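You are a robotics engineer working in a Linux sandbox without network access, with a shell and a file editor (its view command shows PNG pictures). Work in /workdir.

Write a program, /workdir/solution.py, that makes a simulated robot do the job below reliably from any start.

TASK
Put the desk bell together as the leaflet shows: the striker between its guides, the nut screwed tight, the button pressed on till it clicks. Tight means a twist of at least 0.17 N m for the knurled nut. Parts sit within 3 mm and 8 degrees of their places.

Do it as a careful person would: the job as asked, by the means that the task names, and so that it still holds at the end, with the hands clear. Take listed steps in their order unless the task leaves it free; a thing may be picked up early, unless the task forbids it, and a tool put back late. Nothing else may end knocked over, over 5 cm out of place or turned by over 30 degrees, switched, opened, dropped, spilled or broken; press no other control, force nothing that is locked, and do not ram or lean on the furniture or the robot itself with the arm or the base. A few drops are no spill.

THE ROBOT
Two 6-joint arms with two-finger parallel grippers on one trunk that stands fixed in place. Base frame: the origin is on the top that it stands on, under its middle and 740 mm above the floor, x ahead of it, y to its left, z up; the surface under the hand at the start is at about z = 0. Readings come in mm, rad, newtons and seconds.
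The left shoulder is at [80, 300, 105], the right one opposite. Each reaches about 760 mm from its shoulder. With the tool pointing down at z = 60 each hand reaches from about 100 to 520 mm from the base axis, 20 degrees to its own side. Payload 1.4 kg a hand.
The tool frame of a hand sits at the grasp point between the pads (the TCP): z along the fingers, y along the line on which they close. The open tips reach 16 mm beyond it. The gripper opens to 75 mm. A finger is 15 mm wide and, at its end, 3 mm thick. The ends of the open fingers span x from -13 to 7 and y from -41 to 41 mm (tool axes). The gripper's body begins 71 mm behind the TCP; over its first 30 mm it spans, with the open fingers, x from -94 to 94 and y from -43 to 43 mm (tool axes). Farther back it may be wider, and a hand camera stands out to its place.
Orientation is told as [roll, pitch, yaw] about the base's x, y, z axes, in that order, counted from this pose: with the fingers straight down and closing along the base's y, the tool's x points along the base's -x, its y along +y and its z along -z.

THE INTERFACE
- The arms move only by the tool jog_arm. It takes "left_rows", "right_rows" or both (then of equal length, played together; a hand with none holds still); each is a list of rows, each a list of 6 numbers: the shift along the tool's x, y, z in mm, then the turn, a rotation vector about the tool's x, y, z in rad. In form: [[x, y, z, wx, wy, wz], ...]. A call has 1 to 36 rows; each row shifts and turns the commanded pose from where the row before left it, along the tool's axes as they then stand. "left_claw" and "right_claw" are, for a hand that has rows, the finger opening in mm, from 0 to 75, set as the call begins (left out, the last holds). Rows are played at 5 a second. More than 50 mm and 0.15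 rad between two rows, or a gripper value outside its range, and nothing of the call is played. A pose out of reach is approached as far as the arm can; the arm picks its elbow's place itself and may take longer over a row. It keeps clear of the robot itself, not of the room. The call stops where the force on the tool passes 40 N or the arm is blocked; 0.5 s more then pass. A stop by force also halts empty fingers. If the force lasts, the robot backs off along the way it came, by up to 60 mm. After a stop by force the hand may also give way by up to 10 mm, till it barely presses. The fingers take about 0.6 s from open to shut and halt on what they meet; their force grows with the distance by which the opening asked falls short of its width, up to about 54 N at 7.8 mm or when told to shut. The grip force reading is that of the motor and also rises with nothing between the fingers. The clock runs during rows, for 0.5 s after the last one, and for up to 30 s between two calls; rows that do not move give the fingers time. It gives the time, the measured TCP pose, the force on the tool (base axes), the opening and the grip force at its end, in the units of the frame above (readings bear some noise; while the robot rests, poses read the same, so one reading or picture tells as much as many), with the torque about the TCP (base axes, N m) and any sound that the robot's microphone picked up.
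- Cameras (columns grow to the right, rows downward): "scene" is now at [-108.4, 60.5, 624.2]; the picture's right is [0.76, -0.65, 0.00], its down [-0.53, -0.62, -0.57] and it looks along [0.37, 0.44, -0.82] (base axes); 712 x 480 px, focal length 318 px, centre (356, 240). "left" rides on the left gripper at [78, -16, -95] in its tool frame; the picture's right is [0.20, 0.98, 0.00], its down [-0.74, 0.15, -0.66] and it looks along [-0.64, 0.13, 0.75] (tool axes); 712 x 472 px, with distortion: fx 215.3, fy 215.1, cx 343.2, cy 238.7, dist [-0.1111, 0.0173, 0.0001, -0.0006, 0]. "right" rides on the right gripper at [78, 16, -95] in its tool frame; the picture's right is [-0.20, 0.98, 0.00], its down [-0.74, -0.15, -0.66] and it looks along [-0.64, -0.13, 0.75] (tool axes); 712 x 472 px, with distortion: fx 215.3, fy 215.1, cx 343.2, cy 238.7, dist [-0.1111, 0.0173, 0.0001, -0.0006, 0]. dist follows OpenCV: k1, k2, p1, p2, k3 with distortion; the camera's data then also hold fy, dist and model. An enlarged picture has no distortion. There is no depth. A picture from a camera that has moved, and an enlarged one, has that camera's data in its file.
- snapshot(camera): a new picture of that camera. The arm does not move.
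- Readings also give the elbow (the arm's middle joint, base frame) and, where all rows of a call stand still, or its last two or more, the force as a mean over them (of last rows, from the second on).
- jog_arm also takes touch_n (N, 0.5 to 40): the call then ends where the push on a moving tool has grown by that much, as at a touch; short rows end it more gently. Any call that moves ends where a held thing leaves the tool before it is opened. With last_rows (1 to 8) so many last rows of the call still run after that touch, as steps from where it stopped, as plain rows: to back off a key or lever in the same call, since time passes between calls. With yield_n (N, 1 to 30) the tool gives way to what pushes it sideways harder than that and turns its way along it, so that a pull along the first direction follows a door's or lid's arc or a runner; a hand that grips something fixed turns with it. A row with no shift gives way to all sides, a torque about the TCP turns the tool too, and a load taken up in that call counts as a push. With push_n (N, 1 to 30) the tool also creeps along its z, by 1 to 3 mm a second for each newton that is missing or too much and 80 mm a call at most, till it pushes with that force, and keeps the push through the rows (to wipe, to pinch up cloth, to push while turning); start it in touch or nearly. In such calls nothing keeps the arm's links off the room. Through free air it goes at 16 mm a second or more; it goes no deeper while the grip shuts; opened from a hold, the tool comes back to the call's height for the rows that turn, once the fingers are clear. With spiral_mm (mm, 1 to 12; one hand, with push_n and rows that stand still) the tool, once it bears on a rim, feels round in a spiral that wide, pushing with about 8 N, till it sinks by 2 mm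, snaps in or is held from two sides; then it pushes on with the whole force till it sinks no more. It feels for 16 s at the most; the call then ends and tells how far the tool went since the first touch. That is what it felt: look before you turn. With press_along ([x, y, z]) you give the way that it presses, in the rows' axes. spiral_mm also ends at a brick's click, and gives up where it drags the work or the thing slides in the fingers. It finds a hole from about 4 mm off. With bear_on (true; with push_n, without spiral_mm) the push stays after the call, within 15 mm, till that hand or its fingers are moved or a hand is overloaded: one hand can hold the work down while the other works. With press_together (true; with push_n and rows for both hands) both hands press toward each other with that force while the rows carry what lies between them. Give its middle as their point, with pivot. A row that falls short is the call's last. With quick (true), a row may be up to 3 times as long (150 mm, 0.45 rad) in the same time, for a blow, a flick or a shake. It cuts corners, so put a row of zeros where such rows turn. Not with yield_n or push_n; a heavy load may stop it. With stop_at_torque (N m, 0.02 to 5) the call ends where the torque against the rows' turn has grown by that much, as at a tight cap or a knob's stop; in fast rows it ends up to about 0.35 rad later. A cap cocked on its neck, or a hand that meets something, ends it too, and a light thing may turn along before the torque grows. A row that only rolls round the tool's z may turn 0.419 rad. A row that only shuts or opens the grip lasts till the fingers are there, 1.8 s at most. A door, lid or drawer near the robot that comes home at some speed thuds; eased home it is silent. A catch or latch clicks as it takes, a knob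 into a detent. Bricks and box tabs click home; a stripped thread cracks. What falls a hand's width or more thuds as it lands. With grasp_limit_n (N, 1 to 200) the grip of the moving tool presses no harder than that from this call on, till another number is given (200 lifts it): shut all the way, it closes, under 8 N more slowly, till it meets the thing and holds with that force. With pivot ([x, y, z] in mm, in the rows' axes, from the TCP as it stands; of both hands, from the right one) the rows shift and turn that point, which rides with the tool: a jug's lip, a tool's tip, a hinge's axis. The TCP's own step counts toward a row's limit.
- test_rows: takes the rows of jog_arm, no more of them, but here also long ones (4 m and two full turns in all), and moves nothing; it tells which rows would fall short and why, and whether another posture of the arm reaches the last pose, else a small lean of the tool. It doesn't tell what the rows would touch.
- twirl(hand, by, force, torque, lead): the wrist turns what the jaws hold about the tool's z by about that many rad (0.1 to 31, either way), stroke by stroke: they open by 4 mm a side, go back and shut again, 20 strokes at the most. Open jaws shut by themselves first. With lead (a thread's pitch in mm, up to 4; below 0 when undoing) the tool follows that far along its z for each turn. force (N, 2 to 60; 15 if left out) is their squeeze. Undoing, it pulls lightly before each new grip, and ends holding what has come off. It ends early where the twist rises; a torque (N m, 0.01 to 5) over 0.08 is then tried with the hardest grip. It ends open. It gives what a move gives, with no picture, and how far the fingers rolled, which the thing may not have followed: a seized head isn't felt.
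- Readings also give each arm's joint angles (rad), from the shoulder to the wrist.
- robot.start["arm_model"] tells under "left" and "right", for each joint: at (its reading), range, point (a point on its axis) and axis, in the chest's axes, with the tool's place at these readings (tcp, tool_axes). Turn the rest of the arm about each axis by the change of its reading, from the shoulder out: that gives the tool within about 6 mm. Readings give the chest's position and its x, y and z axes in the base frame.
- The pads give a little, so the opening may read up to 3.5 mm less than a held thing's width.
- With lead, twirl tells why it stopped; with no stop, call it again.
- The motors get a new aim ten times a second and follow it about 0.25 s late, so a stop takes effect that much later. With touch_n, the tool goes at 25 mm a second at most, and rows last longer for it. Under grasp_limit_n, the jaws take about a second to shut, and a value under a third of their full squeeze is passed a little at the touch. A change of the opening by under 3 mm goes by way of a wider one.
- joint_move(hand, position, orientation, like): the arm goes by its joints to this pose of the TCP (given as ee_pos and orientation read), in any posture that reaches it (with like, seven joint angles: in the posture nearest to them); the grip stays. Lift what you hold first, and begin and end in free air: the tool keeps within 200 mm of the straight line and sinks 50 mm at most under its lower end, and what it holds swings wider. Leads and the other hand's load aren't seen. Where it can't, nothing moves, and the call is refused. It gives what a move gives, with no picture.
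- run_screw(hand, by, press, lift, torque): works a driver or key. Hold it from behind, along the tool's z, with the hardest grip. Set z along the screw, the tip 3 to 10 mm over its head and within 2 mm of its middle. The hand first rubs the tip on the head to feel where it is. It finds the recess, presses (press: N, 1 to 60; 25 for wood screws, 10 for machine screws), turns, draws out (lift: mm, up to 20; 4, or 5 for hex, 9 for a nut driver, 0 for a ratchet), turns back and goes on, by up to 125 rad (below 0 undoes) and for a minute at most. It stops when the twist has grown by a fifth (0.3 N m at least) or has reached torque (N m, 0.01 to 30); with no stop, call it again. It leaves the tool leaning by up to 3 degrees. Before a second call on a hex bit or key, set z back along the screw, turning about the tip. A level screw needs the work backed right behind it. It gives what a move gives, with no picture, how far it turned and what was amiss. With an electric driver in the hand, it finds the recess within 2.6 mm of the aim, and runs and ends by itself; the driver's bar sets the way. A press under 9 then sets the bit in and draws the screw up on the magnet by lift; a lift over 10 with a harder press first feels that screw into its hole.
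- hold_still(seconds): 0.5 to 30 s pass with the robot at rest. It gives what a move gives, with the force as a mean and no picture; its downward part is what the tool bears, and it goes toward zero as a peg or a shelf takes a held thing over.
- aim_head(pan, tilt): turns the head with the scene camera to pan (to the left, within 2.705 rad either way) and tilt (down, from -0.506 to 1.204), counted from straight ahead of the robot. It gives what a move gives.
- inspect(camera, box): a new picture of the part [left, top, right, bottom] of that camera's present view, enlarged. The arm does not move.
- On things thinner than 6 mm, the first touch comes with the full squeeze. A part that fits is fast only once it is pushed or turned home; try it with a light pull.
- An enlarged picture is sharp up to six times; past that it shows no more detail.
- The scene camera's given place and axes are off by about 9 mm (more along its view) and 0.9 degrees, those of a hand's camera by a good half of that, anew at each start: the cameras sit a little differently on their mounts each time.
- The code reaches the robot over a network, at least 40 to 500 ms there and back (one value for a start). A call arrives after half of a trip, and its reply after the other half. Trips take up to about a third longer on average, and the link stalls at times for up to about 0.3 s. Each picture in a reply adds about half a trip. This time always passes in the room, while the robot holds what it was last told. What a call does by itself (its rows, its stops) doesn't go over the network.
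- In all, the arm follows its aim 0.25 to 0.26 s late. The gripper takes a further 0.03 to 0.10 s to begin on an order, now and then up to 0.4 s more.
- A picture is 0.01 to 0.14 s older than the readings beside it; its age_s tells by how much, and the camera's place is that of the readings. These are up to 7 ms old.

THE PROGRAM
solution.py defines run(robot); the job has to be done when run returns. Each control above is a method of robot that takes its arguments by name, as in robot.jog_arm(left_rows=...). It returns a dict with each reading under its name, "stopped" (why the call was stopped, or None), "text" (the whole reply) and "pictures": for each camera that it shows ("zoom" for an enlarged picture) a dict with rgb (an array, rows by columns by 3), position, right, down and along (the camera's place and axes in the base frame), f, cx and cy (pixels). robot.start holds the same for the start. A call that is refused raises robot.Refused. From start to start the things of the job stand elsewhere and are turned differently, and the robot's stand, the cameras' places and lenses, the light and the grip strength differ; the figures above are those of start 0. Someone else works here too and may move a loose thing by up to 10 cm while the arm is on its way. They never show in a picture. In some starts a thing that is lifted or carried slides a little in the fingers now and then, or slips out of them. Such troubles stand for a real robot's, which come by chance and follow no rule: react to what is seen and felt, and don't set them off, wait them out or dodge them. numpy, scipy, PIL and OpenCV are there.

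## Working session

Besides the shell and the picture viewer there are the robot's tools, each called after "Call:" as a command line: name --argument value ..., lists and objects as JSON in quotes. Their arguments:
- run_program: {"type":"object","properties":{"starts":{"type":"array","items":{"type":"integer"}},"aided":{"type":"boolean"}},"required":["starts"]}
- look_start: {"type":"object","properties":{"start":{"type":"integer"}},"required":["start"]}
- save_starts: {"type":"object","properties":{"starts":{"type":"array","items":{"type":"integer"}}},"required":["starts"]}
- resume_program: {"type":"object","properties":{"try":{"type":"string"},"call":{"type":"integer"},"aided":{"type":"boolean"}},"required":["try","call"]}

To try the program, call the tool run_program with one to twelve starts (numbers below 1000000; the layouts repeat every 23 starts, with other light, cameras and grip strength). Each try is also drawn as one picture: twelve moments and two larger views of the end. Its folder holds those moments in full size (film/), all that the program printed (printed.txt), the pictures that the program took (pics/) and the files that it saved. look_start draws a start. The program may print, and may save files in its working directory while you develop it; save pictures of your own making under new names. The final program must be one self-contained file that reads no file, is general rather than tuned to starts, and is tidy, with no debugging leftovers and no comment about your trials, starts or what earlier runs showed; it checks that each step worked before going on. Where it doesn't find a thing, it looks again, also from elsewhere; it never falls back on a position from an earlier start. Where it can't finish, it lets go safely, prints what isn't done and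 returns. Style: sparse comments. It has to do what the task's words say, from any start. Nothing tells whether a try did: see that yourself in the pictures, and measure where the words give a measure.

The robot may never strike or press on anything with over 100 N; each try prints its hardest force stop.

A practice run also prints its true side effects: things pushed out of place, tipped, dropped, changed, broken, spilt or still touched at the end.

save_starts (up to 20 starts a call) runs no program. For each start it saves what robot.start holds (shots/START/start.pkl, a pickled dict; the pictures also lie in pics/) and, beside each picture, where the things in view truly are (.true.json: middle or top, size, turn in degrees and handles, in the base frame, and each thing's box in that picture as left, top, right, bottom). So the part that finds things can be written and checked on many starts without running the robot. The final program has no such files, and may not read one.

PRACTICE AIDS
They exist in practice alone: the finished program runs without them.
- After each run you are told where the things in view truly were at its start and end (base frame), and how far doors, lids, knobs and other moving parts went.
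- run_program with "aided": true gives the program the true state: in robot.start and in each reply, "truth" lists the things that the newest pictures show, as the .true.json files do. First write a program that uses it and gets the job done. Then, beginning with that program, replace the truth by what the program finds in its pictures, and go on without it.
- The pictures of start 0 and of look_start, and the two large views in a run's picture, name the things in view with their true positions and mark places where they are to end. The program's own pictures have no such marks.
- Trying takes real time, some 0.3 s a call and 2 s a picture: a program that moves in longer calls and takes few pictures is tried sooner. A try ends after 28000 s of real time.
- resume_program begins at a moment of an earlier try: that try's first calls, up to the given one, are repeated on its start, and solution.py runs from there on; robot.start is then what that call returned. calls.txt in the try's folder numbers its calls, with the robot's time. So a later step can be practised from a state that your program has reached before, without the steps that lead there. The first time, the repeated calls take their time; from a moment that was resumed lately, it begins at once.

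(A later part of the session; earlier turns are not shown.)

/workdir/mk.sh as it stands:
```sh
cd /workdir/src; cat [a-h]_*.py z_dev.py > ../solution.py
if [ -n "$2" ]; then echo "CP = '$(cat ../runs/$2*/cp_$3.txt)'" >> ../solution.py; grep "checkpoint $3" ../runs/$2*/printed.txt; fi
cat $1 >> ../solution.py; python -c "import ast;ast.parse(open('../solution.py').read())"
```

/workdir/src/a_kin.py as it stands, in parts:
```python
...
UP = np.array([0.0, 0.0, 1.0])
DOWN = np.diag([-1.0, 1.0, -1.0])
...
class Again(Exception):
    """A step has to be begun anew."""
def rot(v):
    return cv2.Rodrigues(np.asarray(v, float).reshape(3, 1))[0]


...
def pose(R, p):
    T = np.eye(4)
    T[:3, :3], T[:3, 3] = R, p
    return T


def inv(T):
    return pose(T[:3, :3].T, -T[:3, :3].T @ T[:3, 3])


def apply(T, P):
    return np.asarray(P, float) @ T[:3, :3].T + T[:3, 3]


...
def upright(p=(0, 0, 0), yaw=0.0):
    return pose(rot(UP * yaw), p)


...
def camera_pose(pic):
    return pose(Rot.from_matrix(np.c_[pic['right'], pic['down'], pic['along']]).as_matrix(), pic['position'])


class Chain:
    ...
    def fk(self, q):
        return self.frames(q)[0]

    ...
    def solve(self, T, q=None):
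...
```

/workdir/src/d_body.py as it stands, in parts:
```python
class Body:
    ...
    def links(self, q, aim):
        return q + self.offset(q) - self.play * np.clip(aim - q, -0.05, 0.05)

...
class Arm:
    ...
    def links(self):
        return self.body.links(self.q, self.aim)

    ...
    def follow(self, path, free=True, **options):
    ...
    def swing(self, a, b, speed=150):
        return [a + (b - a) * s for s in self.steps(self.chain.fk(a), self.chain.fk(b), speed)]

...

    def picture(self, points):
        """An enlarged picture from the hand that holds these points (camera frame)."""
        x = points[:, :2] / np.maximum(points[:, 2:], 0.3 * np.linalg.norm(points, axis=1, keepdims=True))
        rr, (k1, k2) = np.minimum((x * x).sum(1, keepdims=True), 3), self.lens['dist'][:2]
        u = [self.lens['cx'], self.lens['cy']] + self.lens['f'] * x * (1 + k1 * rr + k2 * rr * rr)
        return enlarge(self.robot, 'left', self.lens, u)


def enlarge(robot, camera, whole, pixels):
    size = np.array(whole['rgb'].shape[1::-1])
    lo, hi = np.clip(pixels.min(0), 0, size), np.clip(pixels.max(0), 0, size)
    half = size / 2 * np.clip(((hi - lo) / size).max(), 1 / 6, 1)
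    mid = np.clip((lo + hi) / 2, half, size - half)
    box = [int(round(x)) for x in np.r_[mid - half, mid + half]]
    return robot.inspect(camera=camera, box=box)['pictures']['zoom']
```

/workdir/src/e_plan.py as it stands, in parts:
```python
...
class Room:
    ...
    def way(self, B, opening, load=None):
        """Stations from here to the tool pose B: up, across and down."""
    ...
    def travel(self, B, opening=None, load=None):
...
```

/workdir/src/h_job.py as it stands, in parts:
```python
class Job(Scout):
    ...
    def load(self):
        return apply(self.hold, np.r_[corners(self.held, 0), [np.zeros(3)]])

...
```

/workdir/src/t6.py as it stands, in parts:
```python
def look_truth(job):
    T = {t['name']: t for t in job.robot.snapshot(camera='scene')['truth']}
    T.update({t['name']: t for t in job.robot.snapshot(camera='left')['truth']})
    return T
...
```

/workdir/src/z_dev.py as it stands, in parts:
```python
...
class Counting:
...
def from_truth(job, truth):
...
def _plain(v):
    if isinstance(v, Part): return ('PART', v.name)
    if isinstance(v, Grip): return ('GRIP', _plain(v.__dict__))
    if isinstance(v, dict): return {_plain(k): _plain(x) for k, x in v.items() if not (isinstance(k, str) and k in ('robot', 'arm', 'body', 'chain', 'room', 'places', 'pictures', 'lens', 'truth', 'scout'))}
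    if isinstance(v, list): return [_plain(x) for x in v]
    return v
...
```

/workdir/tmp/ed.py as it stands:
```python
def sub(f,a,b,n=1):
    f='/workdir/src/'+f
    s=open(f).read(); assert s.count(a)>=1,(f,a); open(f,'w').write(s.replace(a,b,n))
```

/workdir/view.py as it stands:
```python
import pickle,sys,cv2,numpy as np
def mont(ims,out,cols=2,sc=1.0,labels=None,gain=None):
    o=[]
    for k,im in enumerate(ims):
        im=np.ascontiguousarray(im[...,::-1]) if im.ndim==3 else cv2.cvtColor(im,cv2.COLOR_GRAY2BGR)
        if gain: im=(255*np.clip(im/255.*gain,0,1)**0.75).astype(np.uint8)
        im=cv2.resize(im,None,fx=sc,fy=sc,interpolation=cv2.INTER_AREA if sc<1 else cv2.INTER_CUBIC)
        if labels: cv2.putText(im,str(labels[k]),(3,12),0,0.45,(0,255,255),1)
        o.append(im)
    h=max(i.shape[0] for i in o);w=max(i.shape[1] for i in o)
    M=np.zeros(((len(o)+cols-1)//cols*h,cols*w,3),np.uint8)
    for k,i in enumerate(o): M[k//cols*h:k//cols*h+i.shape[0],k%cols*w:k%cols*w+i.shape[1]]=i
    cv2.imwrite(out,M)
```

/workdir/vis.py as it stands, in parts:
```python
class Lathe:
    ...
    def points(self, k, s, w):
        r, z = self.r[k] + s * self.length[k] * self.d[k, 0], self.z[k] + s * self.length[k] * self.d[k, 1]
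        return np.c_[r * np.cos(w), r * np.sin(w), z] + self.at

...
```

```bash
cd /workdir && python -c "
from lib import *
shots,T=pickle.load(open('runs/029_start3/survey.pkl','rb'))
mont([s[1]['rgb'] for s in shots],'tmp/a.png',3,0.85,[str(i)+s[0]+' f=%d'%s[1]['f'] for i,s in enumerate(shots)])
for n,t in T.items(): print(t)
"
```

```text
{'name': 'bell foot', 'centre': [400.0, 329.0, 28.0], 'size': [84.0, 84.0, 55.0], 'yaw': -57.0, 'tilt': 0, 'foot_top_z': [0.0, 55.0]}
{'name': 'bell striker', 'centre': [315.0, 533.0, 8.0], 'size': [33.0, 17.0, 15.0], 'yaw': -163.0, 'tilt': 0, 'foot_top_z': [0.0, 15.0]}
{'name': 'bell spacer', 'centre': [429.0, 475.0, 11.0], 'size': [17.0, 16.0, 22.0], 'yaw': 80.0, 'tilt': 0, 'foot_top_z': [0.0, 22.0]}
{'name': 'fibre washer', 'centre': [512.0, 432.0, 16.0], 'size': [22.0, 21.0, 4.0], 'yaw': -124.0, 'tilt': 0, 'foot_top_z': [14.0, 18.0]}
{'name': 'bell gong', 'centre': [239.0, 451.0, 14.0], 'size': [58.0, 58.0, 28.0], 'yaw': 44.0, 'tilt': 0, 'foot_top_z': [0.0, 28.0]}
{'name': 'bell plunger', 'centre': [568.0, 514.0, 36.0], 'size': [9.0, 9.0, 55.0], 'yaw': -124.0, 'tilt': 2, 'foot_top_z': [8.0, 63.0]}
{'name': 'knurled nut', 'centre': [269.0, 256.0, 5.0], 'size': [25.0, 24.0, 10.0], 'yaw': -170.0, 'tilt': 0, 'foot_top_z': [0.0, 10.0]}
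{'name': 'bell button', 'centre': [171.0, 179.0, 6.0], 'size': [16.0, 16.0, 12.0], 'yaw': 106.0, 'tilt': 0, 'foot_top_z': [0.0, 12.0]}
{'name': 'bell parts board', 'centre': [540.0, 473.0, 13.0], 'size': [150.0, 60.0, 26.0], 'yaw': -124.0, 'tilt': 0, 'foot_top_z': [0.0, 26.0]}
{'name': 'bell leaflet', 'centre': [587.0, 264.0, 133.0], 'size': [420.0, 193.0, 265.0], 'yaw': -129.0, 'tilt': 0, 'foot_top_z': [0.0, 265.0]}
```

View /workdir/tmp/a.png

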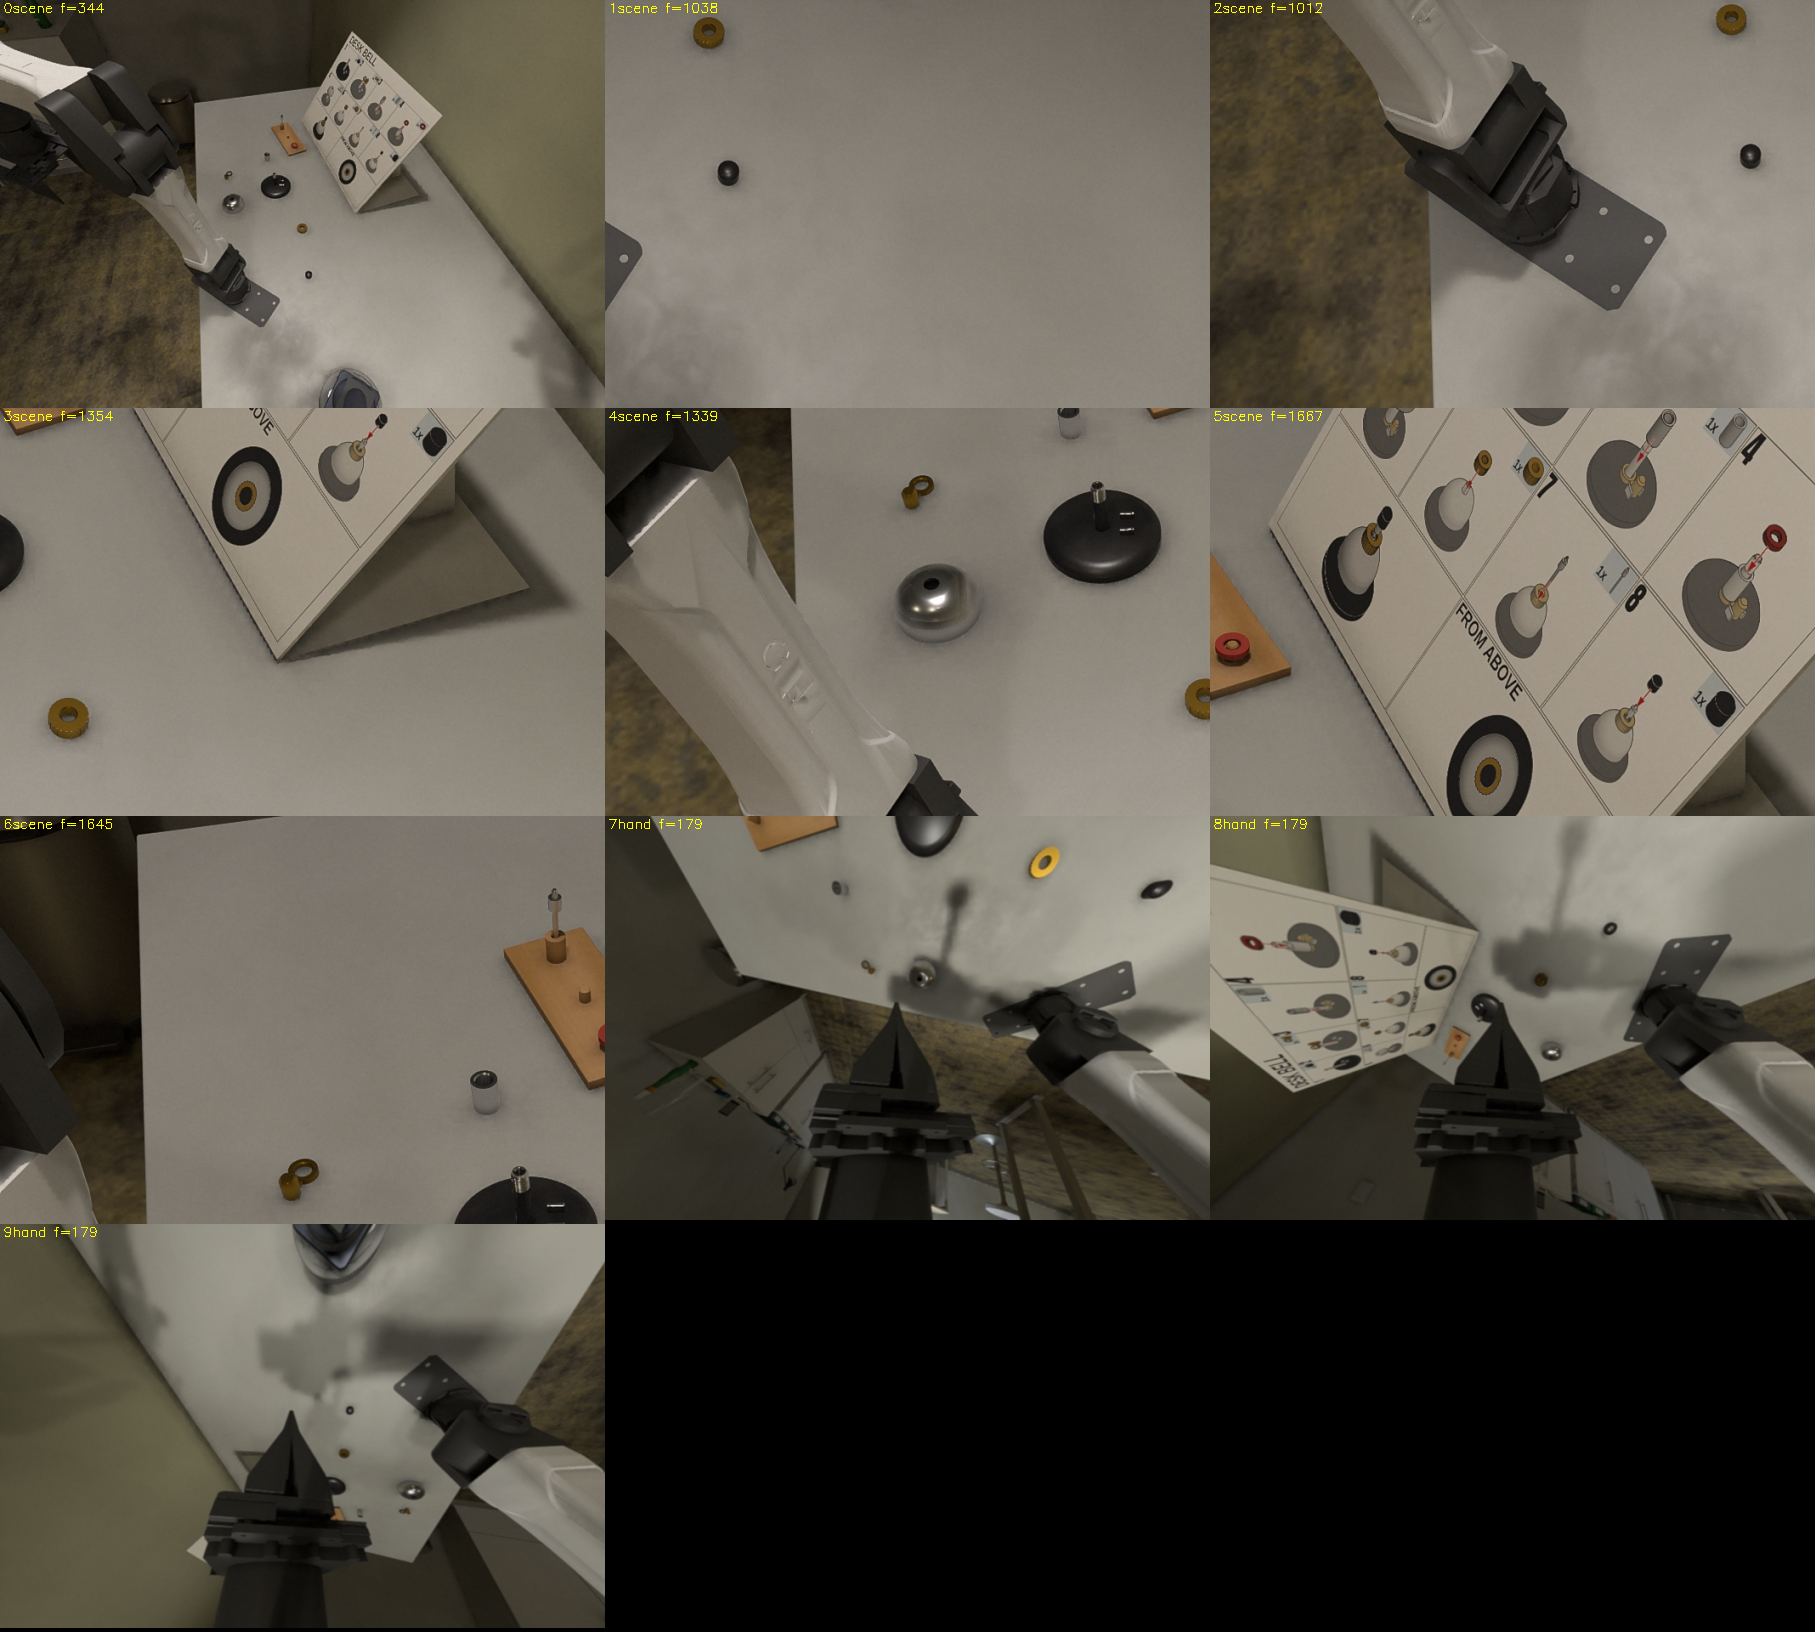

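```bash
cd /workdir && cat > tmp/others.py <<'E'
from lib import *
for s in range(23):
    T={}
    for k in (s,s+23,s+46):
      if not os.path.exists(f'shots/{k}'): continue
      for c in ['scene','left','right']:
        for t in json.load(open(f'shots/{k}/pics/000_{c}.true.json'))['things']: T[t['name']]=t
    parts={n:t for n,t in T.items() if ('bell' in n or 'washer' in n or 'nut' in n) and 'leaflet' not in n}
    L=T.get('bell leaflet')
    out=f'{s}: '
    if L:
        W=upright(np.r_[L['centre'][:2],0],np.radians(L['yaw']))
        b=apply(inv(W),[60,300,0]); out+=f"leaf {L['centre'][:2]} {L['yaw']} base in leaf {b[:2].round()} "
        d={n.split()[-1]:apply(inv(W),t['centre'])[:2].round() for n,t in parts.items()}
        k=min(d,key=lambda n:np.hypot(max(abs(d[n][0])-210,0),d[n][1]+96)); out+=f'nearest {k} {d[k]} '
    for n,t in T.items():
        if n not in parts and 'leaflet' not in n:
            k=min(parts,key=lambda p:np.linalg.norm(np.subtract(parts[p]['centre'],t['centre'])[:2]))
            out+=f"\n      {n} {t['centre']} {t['size']} d={np.linalg.norm(np.subtract(parts[k]['centre'],t['centre'])[:2]):.0f} to {k}"
    print(out)
E
python tmp/others.py 2>&1 || PYTHONPATH=. python tmp/others.py
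```

```text
0: leaf [563.0, 111.0] -135.0 base in leaf [ 222. -489.] nearest foot [ -13. -277.] 
1: 
2: 
3: 
4: leaf [631.0, 203.0] -133.0 base in leaf [ 318. -484.] nearest foot [  72. -240.] 
5: 
6: leaf [553.0, 121.0] -132.0 base in leaf [ 197. -486.] nearest gong [ -47. -226.] 
7: leaf [490.0, 101.0] -125.0 base in leaf [  84. -466.] nearest washer [-173. -181.] 
8: leaf [357.0, -45.0] -147.0 base in leaf [  61. -451.] nearest foot [  20. -218.] 
9: leaf [368.0, -33.0] -138.0 base in leaf [   6. -454.] nearest button [ 153. -220.] 
10: leaf [445.0, 30.0] -123.0 base in leaf [ -17. -470.] nearest washer [-187. -161.] 
11: leaf [470.0, 96.0] -129.0 base in leaf [  99. -447.] nearest foot [-153. -187.] 
12: leaf [485.0, 40.0] -139.0 base in leaf [ 150. -475.] nearest foot [  82. -210.] 
13: 
14: leaf [436.0, 237.0] -101.0 base in leaf [  10. -381.] nearest gong [ 251. -167.] 
      printer hood [215.0, -550.0, 40.0] [146.0, 86.0, 80.0] d=526 to bell button
      ribbon cassette [95.0, -540.0, 14.0] [130.0, 58.0, 28.0] d=503 to bell button
15: leaf [547.0, 172.0] -131.0 base in leaf [ 223. -452.] nearest washer [ -59. -188.] 
16: leaf [524.0, 91.0] -127.0 base in leaf [ 112. -496.] nearest washer [-229. -174.] 
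17: 
18: leaf [504.0, 59.0] -130.0 base in leaf [ 101. -495.] nearest plunger [-212. -245.] 
19: 
20: leaf [520.0, 99.0] -135.0 base in leaf [ 183. -467.] nearest gong [ 196. -186.] 
21: 
22: 
```

```bash
cd /workdir && python - <<'E'
import sys; sys.path.insert(0,'tmp')
from ed import sub
sub('d_body.py','''    def picture(self, points):
        """An enlarged picture from the hand that holds these points (camera frame)."""
        x = points[:, :2] / np.maximum(points[:, 2:], 0.3 * np.linalg.norm(points, axis=1, keepdims=True))
        rr, (k1, k2) = np.minimum((x * x).sum(1, keepdims=True), 3), self.lens['dist'][:2]
        u = [self.lens['cx'], self.lens['cy']] + self.lens['f'] * x * (1 + k1 * rr + k2 * rr * rr)
        return enlarge(self.robot, 'left', self.lens, u)


def enlarge(robot, camera, whole, pixels):
    size = np.array(whole['rgb'].shape[1::-1])
''','''    def picture(self, points):
        return enlarge(self.robot, 'left', self.lens, points)


def through(lens, points):
    """Pixels of points (camera frame) in a camera's whole picture."""
    x = points[:, :2] / np.maximum(points[:, 2:], 0.3 * np.linalg.norm(points, axis=1, keepdims=True))
    rr, (k1, k2) = np.minimum((x * x).sum(1, keepdims=True), 3), lens.get('dist', (0, 0))[:2]
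    return [lens['cx'], lens['cy']] + lens['f'] * x * (1 + k1 * rr + k2 * rr * rr)


def enlarge(robot, camera, lens, points):
    """An enlarged picture that holds these points (camera frame)."""
    size, pixels = np.array(lens['rgb'].shape[1::-1]), through(lens, points)
''')
E
cat > src/g_scout.py <<'E'


class Scout(Eye):
    def station(self, azimuth, radius, yaw=0.0, height=200):
        """True joint angles with the hand high, leaning outward."""
        out = np.array([np.cos(azimuth), np.sin(azimuth), 0])
        R = rot(0.3 * np.cross(out, UP)) @ rot(UP * (azimuth + yaw)) @ DOWN
        return self.chain.solve(pose(R, np.r_[self.chain.base, height] + radius * out))

    def park(self):
        """Takes the arm out of the head camera's way."""
        azimuth = -self.arm.links[0]
        stations = [self.arm.links, self.station(azimuth, 230), self.station(1.75, 230), self.station(1.75, 340)]
        if not self.arm.follow([q for a, b in zip(stations, stations[1:]) for q in self.arm.swing(a, b, 220)]):
            raise Again('the arm was stopped on its way')

    def tiles(self, camera, lens, C, step, zoom, far):
        """Enlarged pictures of the table within the arm's reach, each with the points of a grid that it is taken for."""
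        grid = np.array([(x, y, 0.0) for x in np.arange(-130, 650, step) for y in np.arange(-420, 460, step)]) + np.r_[self.chain.base, 0]
        X, size = apply(inv(C), grid), np.array(lens['rgb'].shape[1::-1])
        u, r = through(lens, X), np.linalg.norm(grid[:, :2] - self.chain.base, axis=1)
        keep = (r < 660) & (np.linalg.norm(X, axis=1) < far) & (X[:, 2] > 0.5 * np.linalg.norm(X, axis=1)) & ((u > 0) & (u < size)).all(1)
        grid, tile = grid[keep], (u[keep] * zoom / size).astype(int) @ [1, 100]
        for k in np.unique(tile):
            box = [(x, y, z) for x in (-1, 1) for y in (-1, 1) for z in (0, 0.4)] * np.float64(step / 2 + 15)
            yield enlarge(self.robot, camera, lens, apply(inv(C), (grid[tile == k][:, None] + box).reshape(-1, 3))), grid[tile == k]
E
cat > src/t8.py <<'E'
def run(robot):
    job = Job(Counting(robot))
    shots, T = [], {t['name']: t for t in robot.start['truth']}
    def keep(kind, pic, C, grid=None):
        shots.append(dict(kind=kind, pic=pic, C=C, grid=grid, links=job.arm.links, width=job.arm.width, mount=job.body.mount))
    def whole(kind, pan, tilt):
        robot.aim_head(pan=pan, tilt=tilt)
        r = robot.snapshot(camera='scene')
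        T.update({t['name']: t for t in r['truth']})
        p = r['pictures']['scene']
        keep(kind, p, camera_pose(p))
        return p
    whole('first', 0.45, 0.7)
    job.park()
    whole('leaf', 0.45, 0.7)
    p = whole('whole', 0.55, 0.97)
    for pic, grid in job.tiles('scene', p, camera_pose(p), 80, 5, 1200):
        keep('scene', pic, camera_pose(pic), grid)
    from_truth(job, T.values())
    job.arm.follow(job.arm.swing(job.arm.links, job.station(1.75, 230)))
    for az in (0.7, -0.2, -1.3):
        job.room.travel(job.chain.fk(job.station(az, 200, 1.57)), 75)
        r = job.robot.inspect(camera='left', box=[0, 0, 712, 472])
        keep('wide', r['pictures']['zoom'], job.arm.camera)
        T.update({t['name']: t for t in r['truth']})
        if az == -0.2:
            for pic, grid in job.tiles('left', job.arm.lens, job.arm.camera, 40, 3, 420):
                keep('hand', pic, job.arm.camera, grid)
    last = look_truth(job)
    pickle.dump((shots, T, last, _plain(robot.start)), open('survey.pkl', 'wb'))
    print(len(shots), [s['kind'] for s in shots])
E
sh mk.sh t8.py
```

```text
(no output)
```

Call:
run_program --starts '[106,111]' --aided true

```text
start 106: the program crashed; ended at 11 s after 7 calls; force stops 0; side effects: none; picture: runs/034_start106/film.png
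truly, at the start (base frame, mm): bell foot middle [112.0, 118.0, 28.0], turned -159.0 degrees; bell striker middle [1.0, 240.0, 8.0], turned 149.0 degrees; bell spacer middle [103.0, 468.0, 11.0], turned 17.0 degrees; fibre washer middle [244.0, 266.0, 16.0], turned -74.0 degrees; bell gong middle [224.0, 23.0, 14.0], turned 39.0 degrees; bell plunger middle [217.0, 362.0, 36.0], turned -74.0 degrees; knurled nut middle [143.0, 23.0, 5.0], turned 119.0 degrees; bell button middle [101.0, -37.0, 6.0], turned 113.0 degrees; bell leaflet middle [436.0, 237.0, 133.0], turned -101.0 degrees; bell parts board middle [230.0, 315.0, 13.0], turned -74.0 degrees; printer hood middle [215.0, -550.0, 40.0], turned -90.0 degrees; ribbon cassette middle [95.0, -540.0, 14.0], turned -90.0 degrees
truly, at the end (base frame, mm): bell foot middle [112.0, 118.0, 28.0], turned -159.0 degrees; bell striker middle [1.0, 240.0, 8.0], turned 149.0 degrees; fibre washer middle [244.0, 266.0, 16.0], turned -74.0 degrees; bell gong middle [224.0, 23.0, 14.0], turned 39.0 degrees; bell plunger middle [217.0, 362.0, 36.0], turned -74.0 degrees; knurled nut middle [143.0, 23.0, 5.0], turned 119.0 degrees; bell button middle [101.0, -37.0, 6.0], turned 113.0 degrees; printer hood middle [215.0, -550.0, 40.0], turned -90.0 degrees; ribbon cassette middle [95.0, -540.0, 14.0], turned -90.0 degrees; bell parts board middle [230.0, 315.0, 13.0], turned -74.0 degrees
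Traceback (most recent call last):
  File "solution.py", line 1393, in run
    for pic, grid in job.tiles('scene', p, camera_pose(p), 80, 5, 1200):
                     ~~~~~~~~~^^^^^^^^^^^^^^^^^^^^^^^^^^^^^^^^^^^^^^^^^
  File "solution.py", line 979, in tiles
    box = [(x, y, z) for x in (-1, 1) for y in (-1, 1) for z in (0, 0.4)] * np.float64(step / 2 + 15)
          ~~~~~~~~~~~~~~~~~~~~~~~~~~~~~~~~~~~~~~~~~~~~~~~~~~~~~~~~~~~~~~~~^~~~~~~~~~~~~~~~~~~~~~~~~~~
TypeError: can't multiply sequence by non-int of type 'numpy.float64'

start 111: the program crashed; ended at 9 s after 7 calls; force stops 0; side effects: none; picture: runs/034_start111/film.png
truly, at the start (base frame, mm): bell foot middle [388.0, 360.0, 28.0], turned 60.0 degrees; bell striker middle [292.0, 490.0, 8.0], turned -35.0 degrees; bell spacer middle [202.0, 369.0, 11.0], turned 25.0 degrees; fibre washer middle [551.0, 398.0, 16.0], turned -137.0 degrees; bell gong middle [342.0, 260.0, 14.0], turned -44.0 degrees; bell plunger middle [625.0, 465.0, 36.0], turned -137.0 degrees; knurled nut middle [279.0, 387.0, 5.0], turned 124.0 degrees; bell button middle [123.0, 390.0, 6.0], turned -112.0 degrees
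truly, at the end (base frame, mm): bell foot middle [388.0, 360.0, 28.0], turned 60.0 degrees; bell striker middle [292.0, 490.0, 8.0], turned -35.0 degrees; bell spacer middle [202.0, 369.0, 11.0], turned 25.0 degrees; bell gong middle [342.0, 260.0, 14.0], turned -44.0 degrees; bell plunger middle [625.0, 465.0, 36.0], turned -137.0 degrees; knurled nut middle [279.0, 387.0, 5.0], turned 124.0 degrees; bell button middle [123.0, 390.0, 6.0], turned -112.0 degrees
Traceback (most recent call last):
  File "solution.py", line 1393, in run
    for pic, grid in job.tiles('scene', p, camera_pose(p), 80, 5, 1200):
                     ~~~~~~~~~^^^^^^^^^^^^^^^^^^^^^^^^^^^^^^^^^^^^^^^^^
  File "solution.py", line 979, in tiles
    box = [(x, y, z) for x in (-1, 1) for y in (-1, 1) for z in (0, 0.4)] * np.float64(step / 2 + 15)
          ~~~~~~~~~~~~~~~~~~~~~~~~~~~~~~~~~~~~~~~~~~~~~~~~~~~~~~~~~~~~~~~~^~~~~~~~~~~~~~~~~~~~~~~~~~~
TypeError: can't multiply sequence by non-int of type 'numpy.float64'
```

Call:
run_program --starts '[106,111]' --aided true

```text
start 106: the program crashed; ended at 28 s after 33 calls; force stops 0; side effects: none; picture: runs/035_start106/film.png
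truly, at the start (base frame, mm): bell foot middle [112.0, 118.0, 28.0], turned -159.0 degrees; bell striker middle [1.0, 240.0, 8.0], turned 149.0 degrees; bell spacer middle [103.0, 468.0, 11.0], turned 17.0 degrees; fibre washer middle [244.0, 266.0, 16.0], turned -74.0 degrees; bell gong middle [224.0, 23.0, 14.0], turned 39.0 degrees; bell plunger middle [217.0, 362.0, 36.0], turned -74.0 degrees; knurled nut middle [143.0, 23.0, 5.0], turned 119.0 degrees; bell button middle [101.0, -37.0, 6.0], turned 113.0 degrees; bell leaflet middle [436.0, 237.0, 133.0], turned -101.0 degrees; bell parts board middle [230.0, 315.0, 13.0], turned -74.0 degrees; printer hood middle [215.0, -550.0, 40.0], turned -90.0 degrees; ribbon cassette middle [95.0, -540.0, 14.0], turned -90.0 degrees
truly, at the end (base frame, mm): bell foot middle [112.0, 118.0, 28.0], turned -159.0 degrees; bell striker middle [1.0, 240.0, 8.0], turned 149.0 degrees; fibre washer middle [244.0, 266.0, 16.0], turned -74.0 degrees; bell gong middle [224.0, 23.0, 14.0], turned 39.0 degrees; bell plunger middle [217.0, 362.0, 36.0], turned -74.0 degrees; knurled nut middle [143.0, 23.0, 5.0], turned 119.0 degrees; bell button middle [101.0, -37.0, 6.0], turned 113.0 degrees; bell parts board middle [230.0, 315.0, 13.0], turned -74.0 degrees; printer hood middle [215.0, -550.0, 40.0], turned -90.0 degrees; bell leaflet middle [436.0, 237.0, 133.0], turned -101.0 degrees; ribbon cassette middle [95.0, -540.0, 14.0], turned -90.0 degrees
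Traceback (most recent call last):
  File "solution.py", line 1405, in run
    last = look_truth(job)
           ^^^^^^^^^^
NameError: name 'look_truth' is not defined. Did you mean: 'from_truth'?

start 111: the program crashed; ended at 20 s after 34 calls; force stops 0; side effects: none; picture: runs/035_start111/film.png
truly, at the start (base frame, mm): bell foot middle [388.0, 360.0, 28.0], turned 60.0 degrees; bell striker middle [292.0, 490.0, 8.0], turned -35.0 degrees; bell spacer middle [202.0, 369.0, 11.0], turned 25.0 degrees; fibre washer middle [551.0, 398.0, 16.0], turned -137.0 degrees; bell gong middle [342.0, 260.0, 14.0], turned -44.0 degrees; bell plunger middle [625.0, 465.0, 36.0], turned -137.0 degrees; knurled nut middle [279.0, 387.0, 5.0], turned 124.0 degrees; bell button middle [123.0, 390.0, 6.0], turned -112.0 degrees
truly, at the end (base frame, mm): bell foot middle [388.0, 360.0, 28.0], turned 60.0 degrees; bell striker middle [292.0, 490.0, 8.0], turned -35.0 degrees; bell spacer middle [202.0, 369.0, 11.0], turned 25.0 degrees; bell gong middle [342.0, 260.0, 14.0], turned -44.0 degrees; bell plunger middle [625.0, 465.0, 36.0], turned -137.0 degrees; knurled nut middle [279.0, 387.0, 5.0], turned 124.0 degrees; bell button middle [123.0, 390.0, 6.0], turned -112.0 degrees
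Traceback (most recent call last):
  File "solution.py", line 1405, in run
    last = look_truth(job)
           ^^^^^^^^^^
NameError: name 'look_truth' is not defined. Did you mean: 'from_truth'?
```

```bash
cd /workdir && python - <<'E'
import sys; sys.path.insert(0,'tmp')
from ed import sub
sub('t8.py',"    last = look_truth(job)\n","    last = {t['name']: t for t in robot.snapshot(camera='scene')['truth']}\n")
E
sh mk.sh t8.py
```

```text
(no output)
```

Call:
run_program --starts '[106,111]' --aided true

```text
start 106: the program ran to its end; ended at 28 s after 34 calls; force stops 0; side effects: none; picture: runs/036_start106/film.png
truly, at the start (base frame, mm): bell foot middle [112.0, 118.0, 28.0], turned -159.0 degrees; bell striker middle [1.0, 240.0, 8.0], turned 149.0 degrees; bell spacer middle [103.0, 468.0, 11.0], turned 17.0 degrees; fibre washer middle [244.0, 266.0, 16.0], turned -74.0 degrees; bell gong middle [224.0, 23.0, 14.0], turned 39.0 degrees; bell plunger middle [217.0, 362.0, 36.0], turned -74.0 degrees; knurled nut middle [143.0, 23.0, 5.0], turned 119.0 degrees; bell button middle [101.0, -37.0, 6.0], turned 113.0 degrees; bell leaflet middle [436.0, 237.0, 133.0], turned -101.0 degrees; bell parts board middle [230.0, 315.0, 13.0], turned -74.0 degrees; printer hood middle [215.0, -550.0, 40.0], turned -90.0 degrees; ribbon cassette middle [95.0, -540.0, 14.0], turned -90.0 degrees
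truly, at the end (base frame, mm): bell foot middle [112.0, 118.0, 28.0], turned -159.0 degrees; bell striker middle [1.0, 240.0, 8.0], turned 149.0 degrees; fibre washer middle [244.0, 266.0, 16.0], turned -74.0 degrees; bell gong middle [224.0, 23.0, 14.0], turned 39.0 degrees; bell plunger middle [217.0, 362.0, 36.0], turned -74.0 degrees; knurled nut middle [143.0, 23.0, 5.0], turned 119.0 degrees; bell button middle [101.0, -37.0, 6.0], turned 113.0 degrees; bell parts board middle [230.0, 315.0, 13.0], turned -74.0 degrees; printer hood middle [215.0, -550.0, 40.0], turned -90.0 degrees; bell leaflet middle [436.0, 237.0, 133.0], turned -101.0 degrees; ribbon cassette middle [95.0, -540.0, 14.0], turned -90.0 degrees
22 ['first', 'leaf', 'whole', 'scene', 'scene', 'scene', 'scene', 'scene', 'scene', 'scene', 'scene', 'scene', 'scene', 'scene', 'wide', 'wide', 'hand', 'hand', 'hand', 'hand', 'hand', 'wide']

start 111: the program ran to its end; ended at 20 s after 35 calls; force stops 0; side effects: none; picture: runs/036_start111/film.png
truly, at the start (base frame, mm): bell foot middle [388.0, 360.0, 28.0], turned 60.0 degrees; bell striker middle [292.0, 490.0, 8.0], turned -35.0 degrees; bell spacer middle [202.0, 369.0, 11.0], turned 25.0 degrees; fibre washer middle [551.0, 398.0, 16.0], turned -137.0 degrees; bell gong middle [342.0, 260.0, 14.0], turned -44.0 degrees; bell plunger middle [625.0, 465.0, 36.0], turned -137.0 degrees; knurled nut middle [279.0, 387.0, 5.0], turned 124.0 degrees; bell button middle [123.0, 390.0, 6.0], turned -112.0 degrees
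truly, at the end (base frame, mm): bell foot middle [388.0, 360.0, 28.0], turned 60.0 degrees; bell striker middle [292.0, 490.0, 8.0], turned -35.0 degrees; bell spacer middle [202.0, 369.0, 11.0], turned 25.0 degrees; bell gong middle [342.0, 260.0, 14.0], turned -44.0 degrees; bell plunger middle [625.0, 465.0, 36.0], turned -137.0 degrees; knurled nut middle [279.0, 387.0, 5.0], turned 124.0 degrees; bell button middle [123.0, 390.0, 6.0], turned -112.0 degrees
23 ['first', 'leaf', 'whole', 'scene', 'scene', 'scene', 'scene', 'scene', 'scene', 'scene', 'scene', 'scene', 'scene', 'scene', 'scene', 'wide', 'wide', 'hand', 'hand', 'hand', 'hand', 'hand', 'wide']
```

```bash
cd /workdir && python -c "
from lib import *
shots,T,last,st=pickle.load(open('runs/036_start111/survey.pkl','rb'))
mont([s['pic']['rgb'] for s in shots],'tmp/a.png',5,0.5,[str(i)+s['kind']+' f=%d'%s['pic']['f'] for i,s in enumerate(shots)])
"
```

```text
(no output)
```

View /workdir/tmp/a.png

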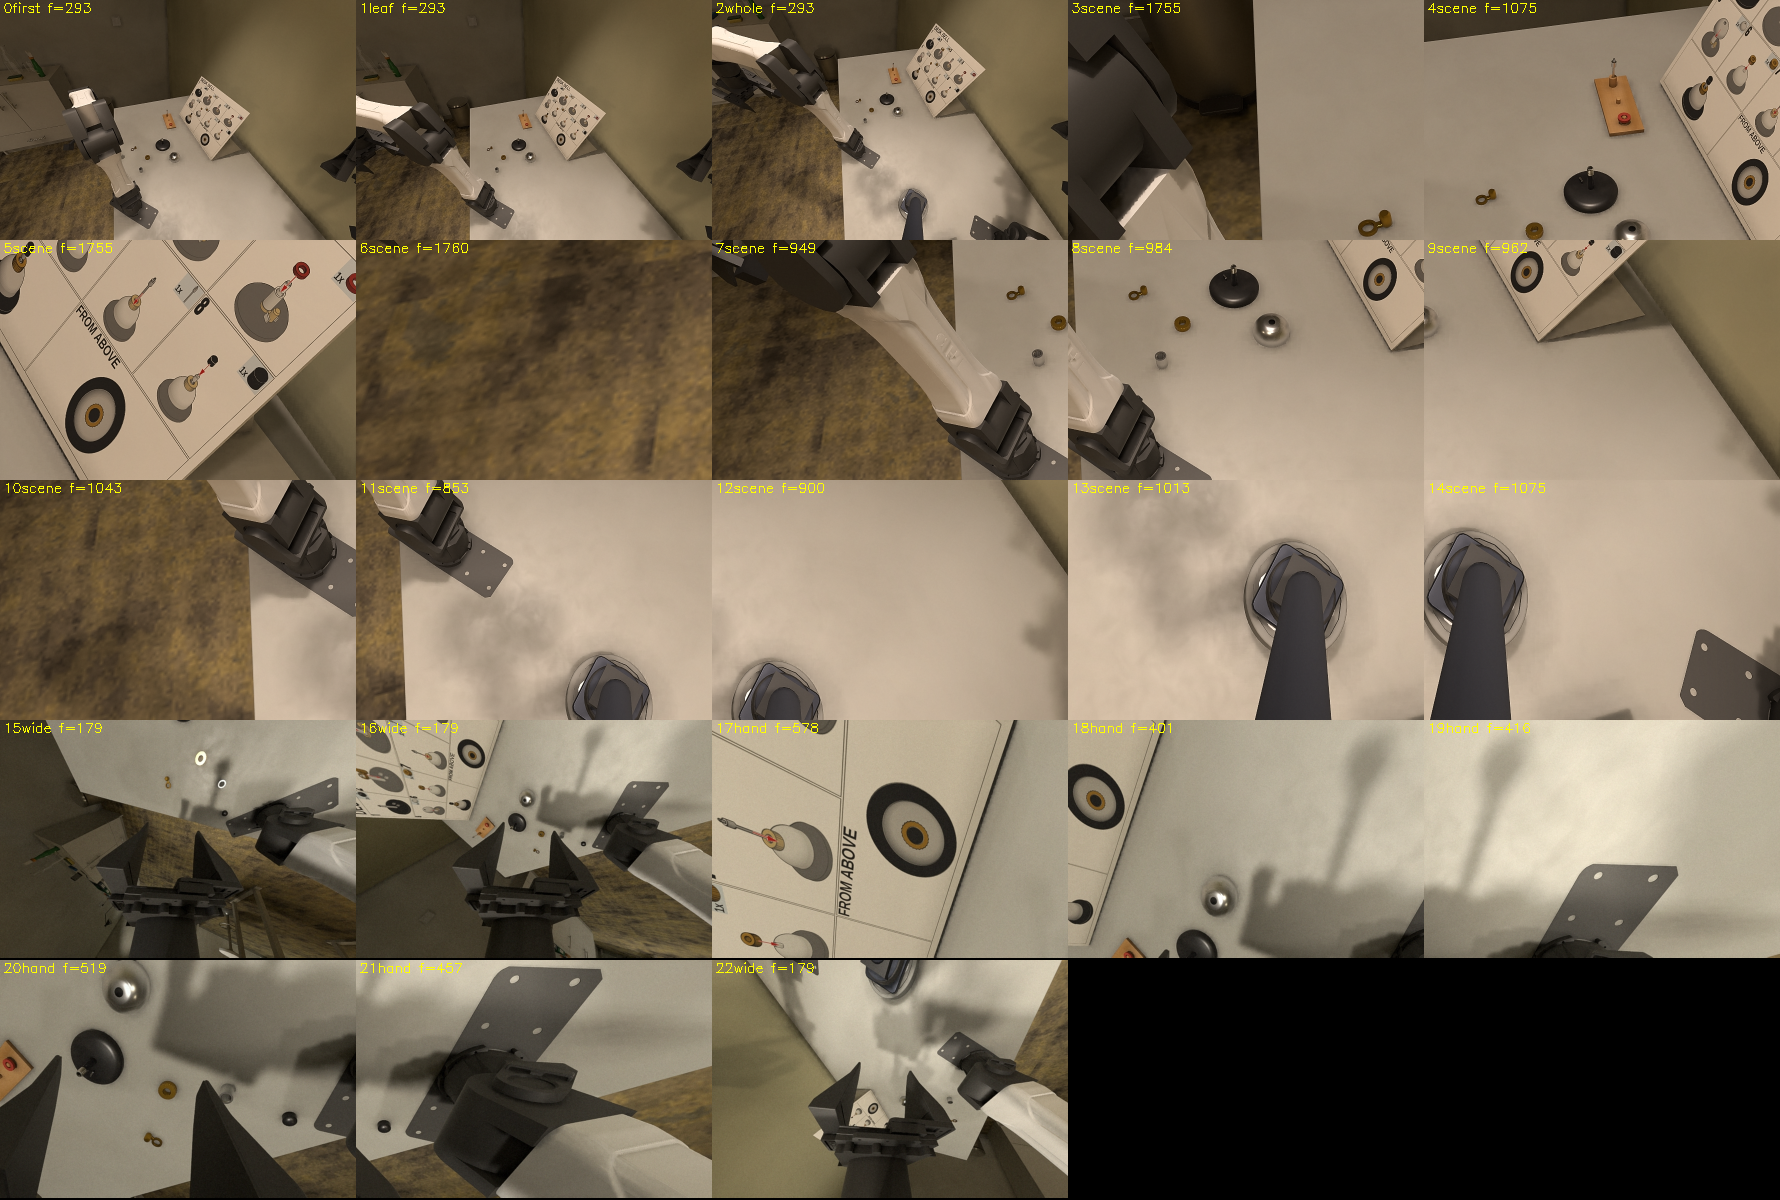

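```bash
cd /workdir && python - <<'E'
import sys; sys.path.insert(0,'tmp')
from ed import sub
sub('t8.py',"80, 5, 1200","70, 7, 1200")
sub('t8.py',"1.57)), 75)","1.57)), 5)")
sub('t8.py',"40, 3, 420","40, 4, 420")
E
sh mk.sh t8.py
```

```text
(no output)
```

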